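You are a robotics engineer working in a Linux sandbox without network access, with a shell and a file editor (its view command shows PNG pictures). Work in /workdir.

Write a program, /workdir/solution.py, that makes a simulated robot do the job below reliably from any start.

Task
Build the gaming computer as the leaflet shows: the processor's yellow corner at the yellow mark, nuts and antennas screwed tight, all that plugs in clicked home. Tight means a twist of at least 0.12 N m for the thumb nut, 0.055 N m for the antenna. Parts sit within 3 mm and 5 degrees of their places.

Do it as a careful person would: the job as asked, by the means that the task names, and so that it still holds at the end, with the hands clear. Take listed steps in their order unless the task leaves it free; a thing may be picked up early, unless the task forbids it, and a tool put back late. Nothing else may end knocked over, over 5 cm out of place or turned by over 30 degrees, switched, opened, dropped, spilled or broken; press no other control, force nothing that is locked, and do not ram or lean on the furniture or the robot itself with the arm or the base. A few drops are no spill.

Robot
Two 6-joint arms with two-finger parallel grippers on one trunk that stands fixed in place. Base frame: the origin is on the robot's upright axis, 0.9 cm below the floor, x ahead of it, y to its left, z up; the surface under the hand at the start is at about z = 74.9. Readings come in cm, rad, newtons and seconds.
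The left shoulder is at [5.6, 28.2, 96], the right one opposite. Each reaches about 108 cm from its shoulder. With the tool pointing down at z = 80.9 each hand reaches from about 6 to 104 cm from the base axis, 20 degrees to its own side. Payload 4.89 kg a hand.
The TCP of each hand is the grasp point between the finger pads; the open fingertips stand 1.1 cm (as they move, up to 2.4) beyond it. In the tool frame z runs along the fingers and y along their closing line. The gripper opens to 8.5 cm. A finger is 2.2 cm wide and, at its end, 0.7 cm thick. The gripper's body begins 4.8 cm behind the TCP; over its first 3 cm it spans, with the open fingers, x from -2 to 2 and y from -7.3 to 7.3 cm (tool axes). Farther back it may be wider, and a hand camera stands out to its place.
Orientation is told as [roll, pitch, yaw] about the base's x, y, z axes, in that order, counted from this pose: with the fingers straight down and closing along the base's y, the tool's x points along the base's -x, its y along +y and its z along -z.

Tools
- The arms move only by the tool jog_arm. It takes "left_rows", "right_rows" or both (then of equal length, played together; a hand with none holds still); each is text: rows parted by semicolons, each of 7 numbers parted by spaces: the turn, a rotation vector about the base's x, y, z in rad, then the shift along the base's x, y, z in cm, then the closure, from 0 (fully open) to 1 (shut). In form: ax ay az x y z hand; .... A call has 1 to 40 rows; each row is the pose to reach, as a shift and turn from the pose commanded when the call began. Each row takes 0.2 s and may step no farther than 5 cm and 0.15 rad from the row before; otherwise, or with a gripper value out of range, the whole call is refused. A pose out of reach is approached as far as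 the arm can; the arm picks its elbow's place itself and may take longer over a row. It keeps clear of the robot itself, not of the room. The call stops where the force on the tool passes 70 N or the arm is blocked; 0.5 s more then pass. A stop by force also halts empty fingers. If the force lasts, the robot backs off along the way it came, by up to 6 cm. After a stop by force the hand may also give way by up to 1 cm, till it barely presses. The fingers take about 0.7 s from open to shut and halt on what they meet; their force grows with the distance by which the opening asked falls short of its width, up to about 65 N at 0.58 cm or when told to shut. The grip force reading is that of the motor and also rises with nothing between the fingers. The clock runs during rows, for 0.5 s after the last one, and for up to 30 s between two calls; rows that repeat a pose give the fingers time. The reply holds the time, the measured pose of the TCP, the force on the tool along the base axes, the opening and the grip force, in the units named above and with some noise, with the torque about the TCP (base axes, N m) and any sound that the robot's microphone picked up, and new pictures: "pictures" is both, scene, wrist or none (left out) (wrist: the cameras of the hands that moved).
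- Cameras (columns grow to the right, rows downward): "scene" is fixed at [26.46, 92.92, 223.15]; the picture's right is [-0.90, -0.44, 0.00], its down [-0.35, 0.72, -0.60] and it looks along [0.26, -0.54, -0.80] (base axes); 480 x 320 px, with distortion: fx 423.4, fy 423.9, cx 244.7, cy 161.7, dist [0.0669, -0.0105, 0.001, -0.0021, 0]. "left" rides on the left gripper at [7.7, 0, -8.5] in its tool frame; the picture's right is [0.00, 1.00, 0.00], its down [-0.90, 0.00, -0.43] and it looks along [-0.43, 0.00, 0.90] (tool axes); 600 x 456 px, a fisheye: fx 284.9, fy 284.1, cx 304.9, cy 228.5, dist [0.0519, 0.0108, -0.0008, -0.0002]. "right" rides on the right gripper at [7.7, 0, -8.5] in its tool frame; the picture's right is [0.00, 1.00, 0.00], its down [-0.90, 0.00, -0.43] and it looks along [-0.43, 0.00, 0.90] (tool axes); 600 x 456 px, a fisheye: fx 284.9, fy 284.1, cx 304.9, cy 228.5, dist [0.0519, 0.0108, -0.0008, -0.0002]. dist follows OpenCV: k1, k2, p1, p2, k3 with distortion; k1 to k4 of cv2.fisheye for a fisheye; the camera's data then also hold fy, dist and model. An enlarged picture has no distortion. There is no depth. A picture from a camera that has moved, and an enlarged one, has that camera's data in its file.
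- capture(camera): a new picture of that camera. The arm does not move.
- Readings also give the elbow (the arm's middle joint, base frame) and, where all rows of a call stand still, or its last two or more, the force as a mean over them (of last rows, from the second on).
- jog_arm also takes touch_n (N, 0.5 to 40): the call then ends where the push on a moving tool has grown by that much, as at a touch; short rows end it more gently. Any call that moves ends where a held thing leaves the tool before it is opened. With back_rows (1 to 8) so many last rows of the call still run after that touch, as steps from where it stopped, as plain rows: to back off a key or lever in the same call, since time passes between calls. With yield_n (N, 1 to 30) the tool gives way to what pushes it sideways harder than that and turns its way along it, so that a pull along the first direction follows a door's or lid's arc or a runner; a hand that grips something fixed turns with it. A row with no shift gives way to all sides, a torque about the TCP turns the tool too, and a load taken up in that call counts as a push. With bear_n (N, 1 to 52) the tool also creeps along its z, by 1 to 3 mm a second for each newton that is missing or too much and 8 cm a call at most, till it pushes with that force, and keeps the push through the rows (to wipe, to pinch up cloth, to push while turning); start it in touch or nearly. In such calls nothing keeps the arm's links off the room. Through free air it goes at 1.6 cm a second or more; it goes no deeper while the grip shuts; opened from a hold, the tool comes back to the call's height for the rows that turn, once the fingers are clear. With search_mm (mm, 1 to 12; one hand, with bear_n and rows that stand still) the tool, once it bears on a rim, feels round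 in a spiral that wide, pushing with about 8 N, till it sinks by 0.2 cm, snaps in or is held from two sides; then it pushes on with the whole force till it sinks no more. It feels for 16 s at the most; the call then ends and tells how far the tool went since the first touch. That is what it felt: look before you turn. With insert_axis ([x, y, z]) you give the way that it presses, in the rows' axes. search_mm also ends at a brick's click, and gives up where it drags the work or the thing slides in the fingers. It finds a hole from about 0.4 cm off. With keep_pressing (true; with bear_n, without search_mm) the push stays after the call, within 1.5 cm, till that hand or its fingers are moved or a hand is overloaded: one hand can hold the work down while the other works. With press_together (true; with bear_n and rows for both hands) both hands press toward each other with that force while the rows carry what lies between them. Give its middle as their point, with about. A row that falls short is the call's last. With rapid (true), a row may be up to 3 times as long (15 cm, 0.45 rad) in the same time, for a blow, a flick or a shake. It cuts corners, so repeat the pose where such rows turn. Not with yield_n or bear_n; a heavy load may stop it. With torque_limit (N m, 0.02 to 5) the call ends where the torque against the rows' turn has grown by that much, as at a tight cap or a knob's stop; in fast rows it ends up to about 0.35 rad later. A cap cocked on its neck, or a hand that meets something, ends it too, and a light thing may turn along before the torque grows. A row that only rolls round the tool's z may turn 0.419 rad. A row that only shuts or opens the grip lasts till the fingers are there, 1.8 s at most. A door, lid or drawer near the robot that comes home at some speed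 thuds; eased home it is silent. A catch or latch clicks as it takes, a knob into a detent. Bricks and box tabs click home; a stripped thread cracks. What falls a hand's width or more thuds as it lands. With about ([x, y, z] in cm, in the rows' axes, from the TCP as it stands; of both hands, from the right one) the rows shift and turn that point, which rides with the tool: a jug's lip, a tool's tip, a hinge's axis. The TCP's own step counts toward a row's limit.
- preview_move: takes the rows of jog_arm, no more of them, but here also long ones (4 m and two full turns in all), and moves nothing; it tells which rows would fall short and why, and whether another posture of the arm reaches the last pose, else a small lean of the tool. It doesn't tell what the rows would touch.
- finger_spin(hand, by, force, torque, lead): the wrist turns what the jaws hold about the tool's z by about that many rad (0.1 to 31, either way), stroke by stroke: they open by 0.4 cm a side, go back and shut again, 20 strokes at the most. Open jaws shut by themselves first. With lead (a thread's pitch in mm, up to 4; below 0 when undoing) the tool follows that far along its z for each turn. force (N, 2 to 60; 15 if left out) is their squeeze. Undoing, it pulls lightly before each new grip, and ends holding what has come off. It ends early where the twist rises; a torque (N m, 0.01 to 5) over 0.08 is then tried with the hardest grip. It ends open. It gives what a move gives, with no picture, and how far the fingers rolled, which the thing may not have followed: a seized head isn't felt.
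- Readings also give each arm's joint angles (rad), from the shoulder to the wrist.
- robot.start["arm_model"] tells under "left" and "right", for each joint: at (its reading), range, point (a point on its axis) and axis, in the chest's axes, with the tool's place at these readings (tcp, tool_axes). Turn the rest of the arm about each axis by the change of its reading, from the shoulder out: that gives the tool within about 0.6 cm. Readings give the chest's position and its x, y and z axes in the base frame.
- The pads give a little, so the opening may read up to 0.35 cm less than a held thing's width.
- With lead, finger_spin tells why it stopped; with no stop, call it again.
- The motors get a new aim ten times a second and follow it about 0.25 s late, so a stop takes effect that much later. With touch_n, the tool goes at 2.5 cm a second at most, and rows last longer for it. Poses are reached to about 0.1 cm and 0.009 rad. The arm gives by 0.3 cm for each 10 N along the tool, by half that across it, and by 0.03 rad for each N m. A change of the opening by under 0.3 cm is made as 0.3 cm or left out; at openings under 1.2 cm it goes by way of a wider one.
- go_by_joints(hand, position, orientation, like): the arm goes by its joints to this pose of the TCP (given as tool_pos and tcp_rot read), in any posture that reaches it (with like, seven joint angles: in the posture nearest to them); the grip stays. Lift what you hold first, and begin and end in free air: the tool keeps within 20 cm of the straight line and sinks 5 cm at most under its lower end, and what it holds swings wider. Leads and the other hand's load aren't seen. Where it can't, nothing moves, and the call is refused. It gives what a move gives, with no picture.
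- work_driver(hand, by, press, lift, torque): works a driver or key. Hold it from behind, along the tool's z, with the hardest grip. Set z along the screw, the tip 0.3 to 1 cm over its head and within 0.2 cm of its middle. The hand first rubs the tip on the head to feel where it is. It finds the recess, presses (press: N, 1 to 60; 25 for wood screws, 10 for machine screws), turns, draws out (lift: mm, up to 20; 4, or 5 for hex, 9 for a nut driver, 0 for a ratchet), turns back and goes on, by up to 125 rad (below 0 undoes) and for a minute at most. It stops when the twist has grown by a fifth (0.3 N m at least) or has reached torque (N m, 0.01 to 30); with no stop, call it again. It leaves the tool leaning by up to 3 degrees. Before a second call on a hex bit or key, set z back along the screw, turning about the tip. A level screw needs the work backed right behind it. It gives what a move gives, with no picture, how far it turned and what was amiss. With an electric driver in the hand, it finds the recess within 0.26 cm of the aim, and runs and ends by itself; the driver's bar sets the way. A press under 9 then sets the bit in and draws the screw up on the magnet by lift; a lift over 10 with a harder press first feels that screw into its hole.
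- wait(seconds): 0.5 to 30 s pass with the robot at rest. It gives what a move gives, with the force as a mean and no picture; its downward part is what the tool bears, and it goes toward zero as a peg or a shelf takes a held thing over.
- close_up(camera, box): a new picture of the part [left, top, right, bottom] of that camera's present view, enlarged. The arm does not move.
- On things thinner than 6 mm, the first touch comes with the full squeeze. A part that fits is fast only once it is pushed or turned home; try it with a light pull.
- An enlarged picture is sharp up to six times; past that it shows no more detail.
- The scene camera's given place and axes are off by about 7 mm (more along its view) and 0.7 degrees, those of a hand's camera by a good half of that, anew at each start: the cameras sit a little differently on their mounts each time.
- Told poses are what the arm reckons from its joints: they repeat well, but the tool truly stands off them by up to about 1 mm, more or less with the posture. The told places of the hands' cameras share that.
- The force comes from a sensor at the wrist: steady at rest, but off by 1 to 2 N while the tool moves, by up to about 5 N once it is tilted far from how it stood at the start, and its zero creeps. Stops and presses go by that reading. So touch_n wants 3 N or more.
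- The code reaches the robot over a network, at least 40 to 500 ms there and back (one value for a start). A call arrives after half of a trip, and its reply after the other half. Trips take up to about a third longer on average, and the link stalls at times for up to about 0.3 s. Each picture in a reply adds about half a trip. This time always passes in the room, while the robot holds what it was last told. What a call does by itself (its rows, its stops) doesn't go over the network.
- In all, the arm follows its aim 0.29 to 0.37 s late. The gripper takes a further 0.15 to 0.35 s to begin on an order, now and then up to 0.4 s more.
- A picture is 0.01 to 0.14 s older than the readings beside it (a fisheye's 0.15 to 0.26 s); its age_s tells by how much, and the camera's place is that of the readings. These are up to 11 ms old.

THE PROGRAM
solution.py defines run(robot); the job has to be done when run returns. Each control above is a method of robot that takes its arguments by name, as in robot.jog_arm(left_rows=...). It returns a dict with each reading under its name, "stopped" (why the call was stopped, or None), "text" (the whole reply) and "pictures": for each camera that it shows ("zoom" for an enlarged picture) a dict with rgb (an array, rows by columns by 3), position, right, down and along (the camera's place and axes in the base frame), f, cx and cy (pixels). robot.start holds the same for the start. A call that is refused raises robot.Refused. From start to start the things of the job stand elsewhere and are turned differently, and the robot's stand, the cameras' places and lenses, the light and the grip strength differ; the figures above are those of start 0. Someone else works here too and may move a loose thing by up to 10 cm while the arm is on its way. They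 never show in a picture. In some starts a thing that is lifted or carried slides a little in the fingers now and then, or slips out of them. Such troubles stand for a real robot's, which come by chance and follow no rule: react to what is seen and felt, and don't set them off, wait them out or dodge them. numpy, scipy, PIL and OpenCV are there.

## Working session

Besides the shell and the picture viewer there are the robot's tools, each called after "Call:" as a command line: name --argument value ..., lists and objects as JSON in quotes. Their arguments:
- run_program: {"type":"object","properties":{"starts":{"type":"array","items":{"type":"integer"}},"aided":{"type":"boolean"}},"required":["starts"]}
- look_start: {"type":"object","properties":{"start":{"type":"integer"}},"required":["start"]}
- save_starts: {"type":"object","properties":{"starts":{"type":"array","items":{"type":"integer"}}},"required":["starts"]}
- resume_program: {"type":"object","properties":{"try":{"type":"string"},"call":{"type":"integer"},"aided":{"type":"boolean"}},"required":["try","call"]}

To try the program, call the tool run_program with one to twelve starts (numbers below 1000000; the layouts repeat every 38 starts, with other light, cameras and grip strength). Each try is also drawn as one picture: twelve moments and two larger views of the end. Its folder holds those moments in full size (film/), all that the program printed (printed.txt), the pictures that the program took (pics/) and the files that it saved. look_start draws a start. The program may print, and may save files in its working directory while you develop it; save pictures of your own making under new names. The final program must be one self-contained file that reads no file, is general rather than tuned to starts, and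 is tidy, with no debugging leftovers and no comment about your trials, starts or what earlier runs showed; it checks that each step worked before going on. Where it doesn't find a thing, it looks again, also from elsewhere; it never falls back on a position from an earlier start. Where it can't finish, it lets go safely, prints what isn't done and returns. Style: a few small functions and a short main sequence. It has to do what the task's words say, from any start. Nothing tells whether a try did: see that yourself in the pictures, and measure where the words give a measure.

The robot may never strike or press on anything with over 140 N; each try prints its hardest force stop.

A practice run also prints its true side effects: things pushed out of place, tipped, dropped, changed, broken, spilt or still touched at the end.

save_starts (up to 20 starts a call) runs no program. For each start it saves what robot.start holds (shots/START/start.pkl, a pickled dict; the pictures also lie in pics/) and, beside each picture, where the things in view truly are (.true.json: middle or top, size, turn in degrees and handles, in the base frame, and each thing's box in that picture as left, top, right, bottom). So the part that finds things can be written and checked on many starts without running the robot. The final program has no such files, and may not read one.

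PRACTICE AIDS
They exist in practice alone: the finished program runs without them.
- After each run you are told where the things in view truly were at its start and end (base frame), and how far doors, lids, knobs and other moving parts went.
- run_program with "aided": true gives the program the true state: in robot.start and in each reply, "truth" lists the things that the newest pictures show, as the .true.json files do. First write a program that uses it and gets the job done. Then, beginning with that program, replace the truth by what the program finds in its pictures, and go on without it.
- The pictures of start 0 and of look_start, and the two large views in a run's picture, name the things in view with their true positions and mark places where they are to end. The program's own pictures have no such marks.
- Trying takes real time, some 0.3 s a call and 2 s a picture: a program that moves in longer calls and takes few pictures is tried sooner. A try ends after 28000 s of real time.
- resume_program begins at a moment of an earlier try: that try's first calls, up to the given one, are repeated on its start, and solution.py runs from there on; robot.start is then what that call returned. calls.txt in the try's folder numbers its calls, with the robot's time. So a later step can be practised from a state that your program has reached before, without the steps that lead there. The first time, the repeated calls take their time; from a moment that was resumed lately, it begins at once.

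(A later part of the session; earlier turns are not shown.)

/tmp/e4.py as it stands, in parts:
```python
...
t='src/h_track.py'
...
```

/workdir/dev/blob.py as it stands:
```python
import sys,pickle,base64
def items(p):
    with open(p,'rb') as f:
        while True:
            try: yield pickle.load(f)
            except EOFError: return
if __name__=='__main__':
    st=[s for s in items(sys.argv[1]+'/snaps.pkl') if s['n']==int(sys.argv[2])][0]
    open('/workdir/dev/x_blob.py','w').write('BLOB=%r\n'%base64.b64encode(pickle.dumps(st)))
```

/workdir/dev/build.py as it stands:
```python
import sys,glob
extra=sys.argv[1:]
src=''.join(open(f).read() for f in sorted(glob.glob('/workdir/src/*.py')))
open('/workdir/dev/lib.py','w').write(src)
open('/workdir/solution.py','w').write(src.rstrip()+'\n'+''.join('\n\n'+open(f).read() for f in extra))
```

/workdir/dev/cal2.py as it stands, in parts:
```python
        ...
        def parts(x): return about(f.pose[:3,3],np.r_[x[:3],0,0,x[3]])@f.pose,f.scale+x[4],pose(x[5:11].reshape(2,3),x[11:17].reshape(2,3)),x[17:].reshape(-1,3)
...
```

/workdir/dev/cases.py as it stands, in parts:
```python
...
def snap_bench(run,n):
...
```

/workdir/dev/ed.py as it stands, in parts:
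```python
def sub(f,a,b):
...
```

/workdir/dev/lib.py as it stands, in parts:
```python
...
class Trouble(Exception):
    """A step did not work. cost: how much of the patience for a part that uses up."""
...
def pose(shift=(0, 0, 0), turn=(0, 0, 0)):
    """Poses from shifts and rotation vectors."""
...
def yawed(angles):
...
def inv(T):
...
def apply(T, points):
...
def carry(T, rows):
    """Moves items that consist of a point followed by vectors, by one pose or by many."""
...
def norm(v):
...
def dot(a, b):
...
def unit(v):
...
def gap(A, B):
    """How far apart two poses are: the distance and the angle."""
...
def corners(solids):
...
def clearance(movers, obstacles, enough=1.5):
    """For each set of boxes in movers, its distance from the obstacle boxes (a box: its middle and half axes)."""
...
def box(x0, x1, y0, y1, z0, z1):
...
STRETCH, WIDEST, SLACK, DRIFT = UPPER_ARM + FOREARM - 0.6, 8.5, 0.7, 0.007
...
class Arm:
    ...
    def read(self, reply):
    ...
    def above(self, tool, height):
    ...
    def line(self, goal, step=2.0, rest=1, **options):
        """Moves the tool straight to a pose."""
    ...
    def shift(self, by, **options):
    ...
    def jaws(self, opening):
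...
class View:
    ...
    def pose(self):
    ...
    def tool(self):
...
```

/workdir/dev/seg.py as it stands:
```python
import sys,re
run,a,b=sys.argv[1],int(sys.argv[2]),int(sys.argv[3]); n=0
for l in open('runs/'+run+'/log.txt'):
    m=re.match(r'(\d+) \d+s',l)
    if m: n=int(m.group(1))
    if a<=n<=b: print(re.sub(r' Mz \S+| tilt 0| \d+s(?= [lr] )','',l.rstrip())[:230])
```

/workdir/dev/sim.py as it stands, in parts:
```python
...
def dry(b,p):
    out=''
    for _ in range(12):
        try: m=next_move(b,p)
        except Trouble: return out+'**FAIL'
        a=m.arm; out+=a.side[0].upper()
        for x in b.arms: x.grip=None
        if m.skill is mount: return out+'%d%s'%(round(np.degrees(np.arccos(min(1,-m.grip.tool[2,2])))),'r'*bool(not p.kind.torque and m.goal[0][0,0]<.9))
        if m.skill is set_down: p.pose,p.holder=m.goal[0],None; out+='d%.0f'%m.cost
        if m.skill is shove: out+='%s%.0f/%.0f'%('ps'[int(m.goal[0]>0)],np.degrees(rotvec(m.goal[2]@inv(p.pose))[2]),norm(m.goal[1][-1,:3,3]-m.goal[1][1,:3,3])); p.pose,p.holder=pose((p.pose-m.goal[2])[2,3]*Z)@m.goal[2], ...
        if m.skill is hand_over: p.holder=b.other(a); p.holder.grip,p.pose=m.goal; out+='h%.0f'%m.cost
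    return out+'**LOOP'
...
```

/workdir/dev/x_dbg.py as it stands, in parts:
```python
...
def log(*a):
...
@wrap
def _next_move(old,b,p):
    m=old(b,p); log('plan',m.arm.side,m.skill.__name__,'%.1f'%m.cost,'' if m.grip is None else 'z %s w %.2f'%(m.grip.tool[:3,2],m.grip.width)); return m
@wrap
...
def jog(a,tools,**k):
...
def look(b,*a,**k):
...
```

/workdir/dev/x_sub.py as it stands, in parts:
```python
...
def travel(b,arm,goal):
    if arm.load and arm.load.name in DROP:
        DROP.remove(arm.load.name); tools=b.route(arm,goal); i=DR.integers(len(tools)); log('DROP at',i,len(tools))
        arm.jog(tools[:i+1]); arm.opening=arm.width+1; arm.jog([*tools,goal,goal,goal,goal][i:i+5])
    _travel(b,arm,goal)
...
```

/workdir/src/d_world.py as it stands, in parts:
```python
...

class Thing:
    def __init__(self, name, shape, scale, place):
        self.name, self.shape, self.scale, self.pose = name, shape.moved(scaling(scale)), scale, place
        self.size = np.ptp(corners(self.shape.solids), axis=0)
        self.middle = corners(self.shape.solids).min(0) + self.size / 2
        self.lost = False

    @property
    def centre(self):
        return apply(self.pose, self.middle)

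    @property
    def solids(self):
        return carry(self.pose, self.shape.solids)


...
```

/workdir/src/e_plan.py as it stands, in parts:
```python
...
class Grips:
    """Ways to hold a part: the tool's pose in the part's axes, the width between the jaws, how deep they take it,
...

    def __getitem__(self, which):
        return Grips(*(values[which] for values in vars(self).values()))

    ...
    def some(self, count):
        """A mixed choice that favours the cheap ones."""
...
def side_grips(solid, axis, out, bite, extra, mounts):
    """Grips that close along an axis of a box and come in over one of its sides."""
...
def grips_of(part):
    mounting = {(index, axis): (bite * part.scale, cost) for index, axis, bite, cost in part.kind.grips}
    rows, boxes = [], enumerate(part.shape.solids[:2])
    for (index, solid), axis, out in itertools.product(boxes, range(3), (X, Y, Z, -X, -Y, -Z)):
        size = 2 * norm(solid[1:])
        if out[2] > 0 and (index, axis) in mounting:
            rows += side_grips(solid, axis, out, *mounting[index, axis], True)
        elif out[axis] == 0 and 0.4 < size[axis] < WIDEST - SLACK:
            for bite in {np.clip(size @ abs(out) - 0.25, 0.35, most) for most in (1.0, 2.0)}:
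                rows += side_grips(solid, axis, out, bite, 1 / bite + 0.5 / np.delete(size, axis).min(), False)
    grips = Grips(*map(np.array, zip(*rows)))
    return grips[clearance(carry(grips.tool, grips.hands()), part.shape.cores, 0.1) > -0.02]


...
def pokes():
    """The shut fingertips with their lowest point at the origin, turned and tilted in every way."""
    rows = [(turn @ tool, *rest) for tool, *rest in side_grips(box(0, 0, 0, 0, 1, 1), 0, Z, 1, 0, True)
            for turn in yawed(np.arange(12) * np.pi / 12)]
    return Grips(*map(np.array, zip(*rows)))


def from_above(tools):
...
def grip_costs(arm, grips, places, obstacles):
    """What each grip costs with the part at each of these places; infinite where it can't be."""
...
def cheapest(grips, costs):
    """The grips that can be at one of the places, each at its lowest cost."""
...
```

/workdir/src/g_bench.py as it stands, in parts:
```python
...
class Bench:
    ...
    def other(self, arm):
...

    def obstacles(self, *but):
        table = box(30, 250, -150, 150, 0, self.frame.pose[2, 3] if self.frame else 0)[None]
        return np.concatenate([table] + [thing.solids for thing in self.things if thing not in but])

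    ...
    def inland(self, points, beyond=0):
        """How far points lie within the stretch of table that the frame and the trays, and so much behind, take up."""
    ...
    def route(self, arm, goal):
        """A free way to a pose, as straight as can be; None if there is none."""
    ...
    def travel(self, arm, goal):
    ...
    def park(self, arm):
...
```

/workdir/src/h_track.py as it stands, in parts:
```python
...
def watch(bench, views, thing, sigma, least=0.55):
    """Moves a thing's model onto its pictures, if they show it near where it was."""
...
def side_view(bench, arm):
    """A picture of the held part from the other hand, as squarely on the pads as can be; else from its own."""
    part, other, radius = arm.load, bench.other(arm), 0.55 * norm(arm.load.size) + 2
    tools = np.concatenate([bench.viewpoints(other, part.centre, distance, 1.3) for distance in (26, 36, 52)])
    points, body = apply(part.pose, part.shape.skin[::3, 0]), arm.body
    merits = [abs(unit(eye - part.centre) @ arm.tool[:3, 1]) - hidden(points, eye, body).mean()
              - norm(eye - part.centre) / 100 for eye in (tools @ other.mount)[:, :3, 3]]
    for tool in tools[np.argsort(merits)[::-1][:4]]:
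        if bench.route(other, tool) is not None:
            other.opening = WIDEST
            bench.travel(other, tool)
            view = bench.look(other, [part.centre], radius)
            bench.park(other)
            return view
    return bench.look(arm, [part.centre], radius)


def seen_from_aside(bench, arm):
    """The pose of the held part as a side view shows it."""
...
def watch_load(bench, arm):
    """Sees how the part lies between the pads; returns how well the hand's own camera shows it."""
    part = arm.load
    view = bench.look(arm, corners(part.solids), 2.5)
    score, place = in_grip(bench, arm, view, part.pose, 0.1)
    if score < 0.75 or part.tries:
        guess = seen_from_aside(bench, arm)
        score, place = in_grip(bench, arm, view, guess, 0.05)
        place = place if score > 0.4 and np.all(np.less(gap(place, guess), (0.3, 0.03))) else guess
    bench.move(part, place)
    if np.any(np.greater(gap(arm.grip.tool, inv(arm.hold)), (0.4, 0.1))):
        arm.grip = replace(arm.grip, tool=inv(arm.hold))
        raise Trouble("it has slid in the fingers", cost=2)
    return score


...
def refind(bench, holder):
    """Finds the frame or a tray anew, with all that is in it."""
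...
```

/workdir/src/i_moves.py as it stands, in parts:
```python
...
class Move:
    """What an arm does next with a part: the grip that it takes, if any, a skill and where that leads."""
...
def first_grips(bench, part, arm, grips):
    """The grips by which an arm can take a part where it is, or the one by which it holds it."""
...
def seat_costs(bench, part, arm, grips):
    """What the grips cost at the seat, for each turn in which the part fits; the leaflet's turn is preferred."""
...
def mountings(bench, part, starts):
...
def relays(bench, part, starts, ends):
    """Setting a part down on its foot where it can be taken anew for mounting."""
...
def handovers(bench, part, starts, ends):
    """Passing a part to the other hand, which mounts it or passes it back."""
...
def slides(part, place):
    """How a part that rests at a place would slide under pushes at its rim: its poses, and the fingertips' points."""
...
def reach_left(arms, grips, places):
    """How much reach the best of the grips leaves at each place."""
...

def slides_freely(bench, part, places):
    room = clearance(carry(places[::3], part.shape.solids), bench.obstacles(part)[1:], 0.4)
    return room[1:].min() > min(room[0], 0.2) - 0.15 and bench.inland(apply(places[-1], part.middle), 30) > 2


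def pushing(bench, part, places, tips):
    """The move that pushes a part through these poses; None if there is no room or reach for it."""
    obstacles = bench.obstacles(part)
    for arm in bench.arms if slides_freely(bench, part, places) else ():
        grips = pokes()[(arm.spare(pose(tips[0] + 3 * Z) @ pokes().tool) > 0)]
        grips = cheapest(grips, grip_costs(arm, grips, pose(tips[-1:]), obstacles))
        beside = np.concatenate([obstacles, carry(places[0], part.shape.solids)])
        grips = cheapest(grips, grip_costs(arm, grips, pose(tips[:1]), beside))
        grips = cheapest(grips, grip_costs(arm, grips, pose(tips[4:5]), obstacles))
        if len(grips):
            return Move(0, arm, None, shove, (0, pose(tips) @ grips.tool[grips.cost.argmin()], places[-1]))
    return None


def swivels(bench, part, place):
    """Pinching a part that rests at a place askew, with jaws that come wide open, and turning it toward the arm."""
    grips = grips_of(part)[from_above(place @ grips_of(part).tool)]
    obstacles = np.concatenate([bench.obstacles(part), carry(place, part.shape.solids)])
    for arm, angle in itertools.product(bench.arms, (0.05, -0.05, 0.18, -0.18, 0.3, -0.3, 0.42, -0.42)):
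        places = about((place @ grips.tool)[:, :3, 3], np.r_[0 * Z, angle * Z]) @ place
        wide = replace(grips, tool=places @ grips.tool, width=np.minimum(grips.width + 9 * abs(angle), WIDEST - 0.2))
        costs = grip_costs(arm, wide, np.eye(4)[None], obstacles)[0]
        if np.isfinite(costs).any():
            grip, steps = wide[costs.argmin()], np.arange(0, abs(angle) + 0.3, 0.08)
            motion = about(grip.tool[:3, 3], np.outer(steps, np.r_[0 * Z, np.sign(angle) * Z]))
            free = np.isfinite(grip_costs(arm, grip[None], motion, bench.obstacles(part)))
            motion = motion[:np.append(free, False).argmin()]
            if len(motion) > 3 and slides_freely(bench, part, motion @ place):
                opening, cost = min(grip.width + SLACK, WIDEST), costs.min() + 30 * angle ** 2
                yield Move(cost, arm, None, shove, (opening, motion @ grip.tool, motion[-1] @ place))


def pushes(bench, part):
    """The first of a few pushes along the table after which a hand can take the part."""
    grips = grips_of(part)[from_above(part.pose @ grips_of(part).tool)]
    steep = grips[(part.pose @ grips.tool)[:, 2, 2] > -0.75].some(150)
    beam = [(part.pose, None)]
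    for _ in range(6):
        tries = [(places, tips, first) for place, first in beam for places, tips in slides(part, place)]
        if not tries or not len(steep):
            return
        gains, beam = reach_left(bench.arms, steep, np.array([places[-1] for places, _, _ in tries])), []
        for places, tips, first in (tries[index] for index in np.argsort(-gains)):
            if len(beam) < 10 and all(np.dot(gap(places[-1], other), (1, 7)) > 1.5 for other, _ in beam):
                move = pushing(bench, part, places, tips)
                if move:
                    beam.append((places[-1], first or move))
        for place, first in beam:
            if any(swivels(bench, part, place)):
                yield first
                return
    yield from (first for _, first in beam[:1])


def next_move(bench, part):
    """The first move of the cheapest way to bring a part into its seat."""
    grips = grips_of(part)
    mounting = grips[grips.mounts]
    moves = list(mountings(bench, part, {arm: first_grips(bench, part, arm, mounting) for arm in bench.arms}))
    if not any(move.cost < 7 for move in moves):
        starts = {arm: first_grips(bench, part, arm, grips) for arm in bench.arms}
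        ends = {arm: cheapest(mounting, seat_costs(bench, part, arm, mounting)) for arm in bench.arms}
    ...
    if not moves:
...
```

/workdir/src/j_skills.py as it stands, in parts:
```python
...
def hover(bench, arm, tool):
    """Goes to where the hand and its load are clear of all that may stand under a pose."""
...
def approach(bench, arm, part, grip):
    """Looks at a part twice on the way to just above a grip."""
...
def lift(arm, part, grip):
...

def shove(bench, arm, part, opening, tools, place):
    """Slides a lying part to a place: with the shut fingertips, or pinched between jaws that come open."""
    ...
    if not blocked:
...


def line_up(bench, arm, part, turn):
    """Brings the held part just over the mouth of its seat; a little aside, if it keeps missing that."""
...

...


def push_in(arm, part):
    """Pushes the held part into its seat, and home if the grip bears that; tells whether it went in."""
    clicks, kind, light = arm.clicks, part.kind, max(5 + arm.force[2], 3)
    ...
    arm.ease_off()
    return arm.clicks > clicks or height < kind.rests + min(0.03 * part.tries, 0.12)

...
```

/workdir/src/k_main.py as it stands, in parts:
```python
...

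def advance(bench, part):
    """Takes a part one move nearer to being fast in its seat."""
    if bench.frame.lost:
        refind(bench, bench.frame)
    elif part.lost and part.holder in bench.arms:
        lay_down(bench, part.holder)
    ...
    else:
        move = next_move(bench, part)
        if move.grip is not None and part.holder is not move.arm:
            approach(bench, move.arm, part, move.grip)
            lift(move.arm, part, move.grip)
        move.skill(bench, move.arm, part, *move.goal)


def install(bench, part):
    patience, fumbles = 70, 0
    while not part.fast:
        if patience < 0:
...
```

```bash
cd /workdir && cat > dev/t.py <<'EOF'
from ed import sub
f='src/i_moves.py'
s=open(f).read()
a=s.index("def pushes("); b=s.index("def next_move(")
s=s[:a]+'''def shoves(bench, part):
    """The first of a few shoves along the table after which a hand can take the part, or else comes nearest to it."""
    grips = grips_of(part)[from_above(part.pose @ grips_of(part).tool)]
    steep = grips[(part.pose @ grips.tool)[:, 2, 2] > -0.75].some(300)
    beam, best = [(part.pose, None)], np.inf
    for depth in range(6):
        for place, first in beam:
            for swivel in swivels(bench, part, place):
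                best = min(best, swivel.cost + depth)
                yield replace(first or swivel, cost=swivel.cost + depth)
        tries = [(places, tips, first) for place, first in beam for places, tips in slides(part, place)]
        if best < depth + 6 or not tries or not len(steep):
            return
        gains, beam = reach_left(bench.arms, steep, np.array([places[-1] for places, _, _ in tries])), []
        for places, tips, first in (tries[index] for index in np.argsort(-gains)):
            if len(beam) < 10 and all(np.dot(gap(places[-1], other), (1, 7)) > 1.5 for other, _ in beam):
                beam += [(places[-1], first or move) for move in pushes(bench, part, places, tips)]
        yield from (replace(first, cost=30 - depth) for _, first in beam[:1])


def drags(bench, tray, shift):
    """Pulling a tray along the table by one of its empty stands."""
    grips = Grips.of(row for stand in tray.shape.solids[5:]
                     for row in side_grips(stand, norm(stand[1:3]).argmin(), Z, 0.55, 0, True))
    places = pose(np.linspace(0 * Z, shift, 7)) @ tray.pose
    for arm in bench.arms if slides_freely(bench, tray, places, *bench.parts) else ():
        costs = grip_costs(arm, grips, places[::3], bench.obstacles(tray)).max(0)
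        if np.isfinite(costs).any():
            grip = grips[costs.argmin()]
            yield Move(10 + costs.min() / 10, arm, None, drag, (tray, grip.width + SLACK, places @ grip.tool, places[-1]))


def ways_to_free(bench, part):
    """Shoving a part that no hand can take, or pulling the tray beside it away."""
    yield from shoves(bench, part)
    for tray, angle in itertools.product(bench.trays, (0, 0.5, -0.5)):
        away = apply(yawed(angle), tray.centre - part.centre) * [1, 1, 0]
        if 12 < norm(away) < 30 and norm(tray.aside) < 7:
            yield from (replace(move, cost=move.cost + abs(angle)) for move in drags(bench, tray, 4.5 * unit(away)))


'''+s[b:]
open(f,'w').write(s)
sub(f,'''def slides_freely(bench, part, places):
    room = clearance(carry(places[::3], part.shape.solids), bench.obstacles(part)[1:], 0.4)
    return room[1:].min() > min(room[0], 0.2) - 0.15 and bench.inland(apply(places[-1], part.middle), 30) > 2


def pushing(bench, part, places, tips):
    """The move that pushes a part through these poses; None if there is no room or reach for it."""''','''def slides_freely(bench, thing, places, *but):
    room = clearance(carry(places[::3], thing.shape.solids), bench.obstacles(thing, *but)[1:], 0.4)
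    return room[1:].min() > min(room[0], 0.2) - 0.15 and bench.inland(apply(places[-1], thing.middle), 30) > 2


def pushes(bench, part, places, tips):
    """The move that pushes a part through these poses, if there is room and reach for it."""''')
sub(f,'''            return Move(0, arm, None, shove, (0, pose(tips) @ grips.tool[grips.cost.argmin()], places[-1]))
    return None
''','''            return [Move(0, arm, None, shove, (0, pose(tips) @ grips.tool[grips.cost.argmin()], places[-1]))]
    return []
''')
sub(f,"costs = grip_costs(arm, wide, np.eye(4)[None], obstacles)[0]","costs = grip_costs(arm, wide, np.eye(4)[None], obstacles)[0] + 30 * angle ** 2 + 8 * abs(angle) / grips.bite")
sub(f,'''                opening, cost = min(grip.width + SLACK, WIDEST), costs.min() + 30 * angle ** 2
                yield Move(cost, arm,''','''                opening = min(grip.width + SLACK, WIDEST)
                yield Move(costs.min(), arm,''')
s=open(f).read()
a=s.index("def next_move(")
s=s[:a]+'''def ways_to_seat(bench, part):
    """The first moves of the ways to bring a part into its seat, as far as it pays to look for them."""
    grips = grips_of(part)
    mounting = grips[grips.mounts]
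    moves = list(mountings(bench, part, {arm: first_grips(bench, part, arm, mounting) for arm in bench.arms}))
    if not any(move.cost < 7 for move in moves):
        starts = {arm: first_grips(bench, part, arm, grips) for arm in bench.arms}
        ends = {arm: cheapest(mounting, seat_costs(bench, part, arm, mounting)) for arm in bench.arms}
        moves += relays(bench, part, starts, ends)
        if not any(move.cost < 9 for move in moves):
            moves += handovers(bench, part, starts, ends)
        if not moves and part.holder not in bench.arms and sum(map(len, starts.values())) < 40:
            moves += ways_to_free(bench, part)
    return moves


def next_move(bench, part):
    """The cheapest move toward a part's seat or, once it is fast, toward the place of a tray that had to make room."""
    tray = bench.displaced()
    moves = [*drags(bench, tray, -tray.aside)] if part.fast else ways_to_seat(bench, part)
    if not moves:
        raise Trouble("no way to move it was found")
    return min(moves, key=lambda move: move.cost)


'''
open(f,'w').write(s)
f='src/e_plan.py'
sub(f,'''    def __getitem__(self, which):''','''    @classmethod
    def of(cls, rows):
        return cls(*map(np.array, zip(*rows)))

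    def __getitem__(self, which):''')
sub(f,"    grips = Grips(*map(np.array, zip(*rows)))\n","    grips = Grips.of(rows)\n")
sub(f,'''    rows = [(turn @ tool, *rest) for tool, *rest in side_grips(box(0, 0, 0, 0, 1, 1), 0, Z, 1, 0, True)
            for turn in yawed(np.arange(12) * np.pi / 12)]
    return Grips(*map(np.array, zip(*rows)))
''','''    return Grips.of((turn @ tool, *rest) for tool, *rest in side_grips(box(0, 0, 0, 0, 1, 1), 0, Z, 1, 0, True)
                    for turn in yawed(np.arange(12) * np.pi / 12))
''')
sub('src/d_world.py',"class Thing:\n",'class Thing:\n    """Anything on the table. aside: how far the robot has pulled it from its place."""\n\n')
sub('src/d_world.py',"        self.lost = False\n","        self.lost, self.aside = False, np.zeros(3)\n")
sub('src/g_bench.py',"    def obstacles(self, *but):",'''    def displaced(self):
        """A tray that has yet to be put back, if any."""
        return next((tray for tray in self.trays if norm(tray.aside) > 2), None)

    def obstacles(self, *but):''')
f='src/j_skills.py'
s=open(f).read()
a=s.index("def shove("); b=s.index("def line_up(")
s=s[:a]+'''def shove(bench, arm, thing, opening, tools, place):
    """Slides a thing to a place: with the shut fingertips, or pinched between jaws that come open."""
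    arm.opening, planned = opening, thing.pose
    hover(bench, arm, tools[0])
    watch(bench, [bench.look(arm, corners(thing.solids), 2)], thing, [0.2, 0.2, 0, 0, 0, 0.02], least=0.35)
    tools = thing.pose @ inv(planned) @ tools
    bench.travel(arm, arm.above(tools[0], 3))
    if arm.line(tools[0], step=0.4, touch_n=4) and gap(arm.tool, tools[0])[0] > 0.25:
        arm.line(arm.above(arm.aim, 4))
        raise Trouble("the fingers met something on the way to it")
    arm.jaws(0)
    if not arm.jog(tools[1:], touch_n=15):
        bench.move(thing, place)
    went = (arm.tool - tools[0])[:3, 3] * [1, 1, 0]
    arm.jaws(opening)
    arm.shift(-0.6 * unit(went) * (opening == 0))
    arm.line(arm.above(arm.aim, 4))
    thing.holder, thing.lost, thing.aside = None, True, thing.aside + went


def drag(bench, arm, part, tray, *how):
    """Pulls a tray away from a part, which may go along if it leans on it, or back to its place."""
    part.lost = not part.fast
    shove(bench, arm, tray, *how)


'''+s[b:]
open(f,'w').write(s)
sub(f,'''    return arm.clicks > clicks or height < kind.rests + min(0.03 * part.tries, 0.12)''','''    doubtful = kind.clicks and part.size[2] > 3 and not part.tries
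    return arm.clicks > clicks or height < kind.rests + min(0.03 * part.tries, 0.12) and not doubtful''')
sub(f,'''    """Pushes the held part into its seat, and home if the grip bears that; tells whether it went in."""''','''    """Pushes the held part into its seat, and home if the grip bears that; tells whether it may be let go.

    A tall part that hasn't clicked may stand beside its seat and would topple, so it is given a second try."""''')
sub('src/d_world.py',"self.lost, self.aside = False, np.zeros(3)","self.holder, self.lost, self.aside = None, False, np.zeros(3)")
f='src/k_main.py'
sub(f,'''    if bench.frame.lost:
        refind(bench, bench.frame)
''','''    lost = [holder for holder in (bench.frame, *bench.trays) if holder.lost]
    if lost:
        refind(bench, lost[0])
    elif part.fast:
        perform(bench, part, drags(bench, bench.displaced(), -bench.displaced().aside))
''')
sub(f,'''        move = next_move(bench, part)
        if move.grip is not None and part.holder is not move.arm:
            approach(bench, move.arm, part, move.grip)
            lift(move.arm, part, move.grip)
        move.skill(bench, move.arm, part, *move.goal)
''','''        perform(bench, part, ways_to_seat(bench, part))
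''')
sub(f,'''def advance(bench, part):
    """Takes a part one move nearer to being fast in its seat."""''','''def perform(bench, part, moves):
    """Carries out the cheapest of these moves."""
    move = min(moves, key=lambda each: each.cost, default=None)
    if move is None:
        raise Trouble("no way to move it was found")
    if move.grip is not None and part.holder is not move.arm:
        approach(bench, move.arm, part, move.grip)
        lift(move.arm, part, move.grip)
    move.skill(bench, move.arm, part, *move.goal)


def advance(bench, part):
    """Takes a part one move nearer to being fast in its seat, and then puts back what had to make room."""''')
sub(f,"    while not part.fast:","    while not part.fast or bench.displaced():")
s=open('src/i_moves.py').read(); open('src/i_moves.py','w').write(s[:s.index("def next_move(")])
f='src/h_track.py'
sub(f,'''        if bench.route(other, tool) is not None:
            other.opening = WIDEST
            bench.travel(other, tool)
            view = bench.look(other, [part.centre], radius)
            bench.park(other)
            return view
''','''        try:
            bench.travel(other, tool)
            return bench.look(other, [part.centre], radius)
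        except Trouble:
            continue
        finally:
            bench.park(other)
''')
sub(f,"    for tool in tools[np.argsort(merits)[::-1][:4]]:","    other.opening = WIDEST\n    for tool in tools[np.argsort(merits)[::-1][:4]]:")
sub(f,"    if score < 0.75 or part.tries:","    end_on = part.size[2] > 4 and abs(unit(part.centre - view.pose[:3, 3]) @ part.pose[:3, 2]) > 0.985\n    if score < 0.75 or end_on or part.tries:")
f='dev/x_dbg.py'
sub(f,'''def _next_move(old,b,p):
    m=old(b,p); log('plan',m.arm.side,m.skill.__name__,'%.1f'%m.cost,'' if m.grip is None else 'z %s w %.2f'%(m.grip.tool[:3,2],m.grip.width)); return m''','''def _perform(old,b,p,M):
    M=list(M)
    if M: m=min(M,key=lambda m:m.cost); log('plan',m.arm.side,m.skill.__name__,'%.1f'%m.cost,'' if m.grip is None else 'z %s w %.2f'%(m.grip.tool[:3,2],m.grip.width))
    old(b,p,M)''')
f='dev/sim.py'
sub(f,'''        try: m=next_move(b,p)
        except Trouble: return out+'**FAIL'
''','''        m=min(ways_to_seat(b,p),key=lambda m:m.cost,default=None)
        if m is None: return out+'**FAIL'
        if m.skill is drag: t=m.goal[0]; p.holder=t if p.centre[2]-t.pose[2,3]>1.5 else None; t.aside=t.aside+(m.goal[3]-t.pose)[:3,3]; b.move(t,m.goal[3]); out+='T%s'%t.aside[:2]; p.holder=None
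''')
sub(f,"out+='%s%.0f/%.0f'%(","out+='(%.0f)'%m.cost+'%s%.0f/%.0f'%(")
EOF
python dev/t.py && python dev/build.py dev/x_dbg.py && (ONLY=11 timeout 560 python dev/sim.py 4 6 7 1 > /tmp/a.txt 2>&1 & ONLY=11 timeout 560 python dev/sim.py 10 15 17 19 22 > /tmp/b.txt 2>&1; wait; cat /tmp/a.txt /tmp/b.txt)
```

```text
4 ca:R(6)p-7/3R(5)p-13/5R(4)s-14/0Rh7L0(32s)
6 ca:T[-3.52 -2.8 ]RR(6)p5/4R(5)p5/4L(6)p9/3L(5)s14/0Lh12Rh4L0(106s)
7 ca:R(5)p-18/5R(4)s-23/0Rh7L0(11s)
1 ca:R(8)p-25/7R(7)p-8/4R(6)s-18/0Rh8L8(19s)
10 ca:R(6)p-12/5R(5)p-14/5R(4)s-18/0Rh7L8(31s)
15 ca:R(5)p-24/6R(4)s-18/0Rh7L0(16s)
17 ca:T[-4.5  -0.08]RR(6)p-13/5R(5)s-14/0Rh8L0(58s)
19 ca:R(4)p-20/6R(3)s-18/0Rh7L8(19s)
22 ca:R(6)p10/3R(5)p6/3Rh8L0(31s)
```

```bash
cd /workdir && cat > dev/plan.py <<'EOF'
from cases import *
import time
for arg in sys.argv[1:]:
    run,n,i=arg.split(':'); b=snap_bench('runs/'+run,int(n)); p=b.parts[int(i)]; t0=time.time()
    M=sorted(ways_to_seat(b,p),key=lambda m:m.cost)
    print(arg,p.name,p.centre,p.pose[2,:3],['%s %s %.1f'%(m.arm.side,m.skill.__name__,m.cost) for m in M[:3]],'%.0fs'%(time.time()-t0))
EOF
python dev/plan.py 022_start7:637:13 022_start7:681:13 022_start14:50:0 022_start14:86:0; python dev/seg.py 022_start14 34 112 | grep -E 'plan|sharpen|touch' | cut -c1-170; python dev/brief.py runs/022_start6 | grep -E '^card' | head -1; ls runs/022_start14 | grep -E '^s00' | tr '\n' ' '
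```

```text
022_start7:637:13 orange drive [80.808 30.467 76.393] [-0.857 -0.515  0.002] ['left shove 2.6', 'left shove 3.0', 'left shove 3.3'] 12s
022_start7:681:13 orange drive [79.743 31.56  76.062] [ 0.754  0.657 -0.009] ['left shove 5.8', 'left drag 10.0', 'left drag 10.5'] 34s
022_start14:50:0 processor [64.934 55.487 74.114] [0.004 0.002 1.   ] ['left shove 4.4', 'left shove 8.9', 'left shove 9.2'] 14s
022_start14:86:0 processor [65.365 55.135 74.081] [0.001 0.001 1.   ] [] 5s
sharpen .10/.28 .17/.39 .22/.41 .17/.35 .28/.48 .18/.37 .26/.42 .21/.38 .25/.42 .21/.38 .23/.42 .17/.38 .17/.28 .16/.28 .18/.30 .20/.33 [64.5 54.91 74.71] up [.18 .67 -.7
sharpen .16/.34 .11/.24 .12/.32 .08/.20 .17/.38 .05/.17 .25/.44 .05/.21 .14/.35 .05/.18 .24/.49 .05/.16 .19/.45 .06/.23 .19/.44 .06/.26 [65.4 55.24 73.84] up [.03 -.6 -.8
sharpen .43/.88 .41/.88 .18/.48 .25/.48 .18/.48 .20/.48 .42/.71 .41/.69 .39/.67 .40/.68 .43/.82 .41/.80 .38/.67 .39/.69 .55/.83 .38/.67 [64.9 55.48 74.12] up [.02 .01 1.]
sharpen .52/1.10 .51/1.09 .35/.66 .34/.66 .26/.60 .35/.69 .63/.98 .62/.98 .63/.99 .63/.99 .49/1.00 .49/.99 .63/1.01 .62/1.00 .63/1.01 .63/1.01 [64.93 55.49 74.11] up [0. 
plan left shove .3
54 l 9 touch_n=4 [64.91 55.52 76.46] F [.7 -.2 .8] w 7.25 .0
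56 l 6 touch_n=12 [64.9 55.51 76.72] F [1.1 .2 .4] w .0 27.8 row 4 (left hand): the held thing left the tool
sharpen .44/.96 .44/.96 .27/.55 .32/.63 .25/.59 .27/.63 .45/.77 .54/.87 .39/.72 .53/.84 .44/.90 .43/.90 .40/.80 .52/.93 .26/.63 .53/.93 [65.34 55.46 74.12] up [-0. 0. 1.]
sharpen .68/1.26 .69/1.27 .33/.67 .32/.63 .31/.66 .33/.68 .61/.98 .63/.99 .59/.96 .62/.98 .67/1.18 .67/1.18 .62/.97 .62/.97 .63/.97 .61/.96 [65.31 55.44 74.1] up [-0. .01
plan left shove .0
72 l 9 touch_n=4 [64.85 59.87 76.64] F [1. -.8 .4] w .0 29.8
74 l 7 touch_n=12 [65.41 57.51 76.7] F [1.2 .4 1.] w .0 29.9
sharpen .31/.71 .24/.63 .22/.56 .27/.64 .29/.67 .27/.63 .26/.65 .23/.64 .26/.70 .24/.69 .30/.70 .26/.66 .19/.49 .19/.51 .22/.55 .19/.52 [65.35 55.44 74.27] up [.36 .01 -.
sharpen .72/1.34 .72/1.33 .39/.76 .43/.79 .28/.65 .43/.78 .74/1.14 .74/1.12 .74/1.14 .73/1.12 .71/1.27 .71/1.26 .75/1.11 .73/1.08 .76/1.13 .74/1.12 [65.36 55.13 74.08] up
sharpen .44/.98 .40/.97 .33/.62 .24/.59 .32/.60 .31/.70 .47/.83 .49/.87 .49/.86 .49/.87 .42/.93 .40/.92 .51/.95 .51/.92 .43/.86 .52/.96 [65.39 55.15 74.08] up [0. -0. 1.]
sharpen .74/1.33 .74/1.33 .41/.75 .41/.75 .38/.75 .38/.73 .72/1.07 .73/1.09 .74/1.09 .72/1.07 .72/1.25 .72/1.24 .76/1.13 .73/1.09 .73/1.09 .73/1.10 [65.35 55.17 74.09] up
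plan left shove .0
99 l 9 touch_n=4 [68.99 57.04 76.58] F [.8 .1 -.3] w .0 19.7
101 l 7 touch_n=12 [64.28 57.16 76.67] F [.9 -.2 -.4] w .0 19.8
sharpen .47/.98 .47/.98 .31/.66 .30/.65 .29/.61 .30/.66 .51/.86 .50/.86 .51/.88 .50/.87 .47/1.03 .48/1.04 .54/.93 .50/.90 .52/.91 .50/.90 [63.18 54.47 74.07] up [-0. -.02
sharpen .61/1.11 .62/1.14 .13/.45 .33/.60 .32/.60 .29/.58 .56/.86 .74/1.05 .56/.85 .75/1.07 .62/1.06 .61/1.05 .67/.97 .75/1.04 .40/.64 .74/1.04 [63.14 54.46 74.09] up [-.
plan left mount .8 z [0. 0. -1.] w 2.70
card 432: R-hand_-1. **445 sound card the sound card is not; R-hand_-1. L-hand_.87 R-mount-.71 p3 h.7 p3 h.59 p22 h.5 p37 SNAP h.07 p1 h.04
s0038a_processor.jpg s0038b_processor.jpg s0042a_processor.jpg s0042b_processor.jpg s0046a_processor.jpg s0046b_processor.jpg s0050a_processor.jpg s0050b_processor.jpg s0064a_processor.jpg s0064b_processor.jpg s0068a_processor.jpg s0068b_processor.jpg s0082a_processor.jpg s0082b_processor.jpg s0086a_processor.jpg s0086b_processor.jpg s0091a_processor.jpg s0091b_processor.jpg s0095a_processor.jpg s0095b_processor.jpg 
```

```bash
cd /workdir && cat > dev/x_cfg.py <<'EOF'
ALWAYS=['graphics card']
DROPS=[['processor'],['cooler','first thumb nut'],['first fan','heat sink'],['second memory stick','power module','sound card'],['purple drive','orange drive','teal drive'],['flash key','first antenna']]
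CAP=3000
EOF
sed -i 's/i=DR.integers(len(tools));/i=DR.integers(min(len(tools),12));/' dev/x_sub.py && python dev/build.py dev/x_dbg.py dev/x_sub.py dev/x_cfg.py && python -c "import solution"
```

```text
(no output)
```

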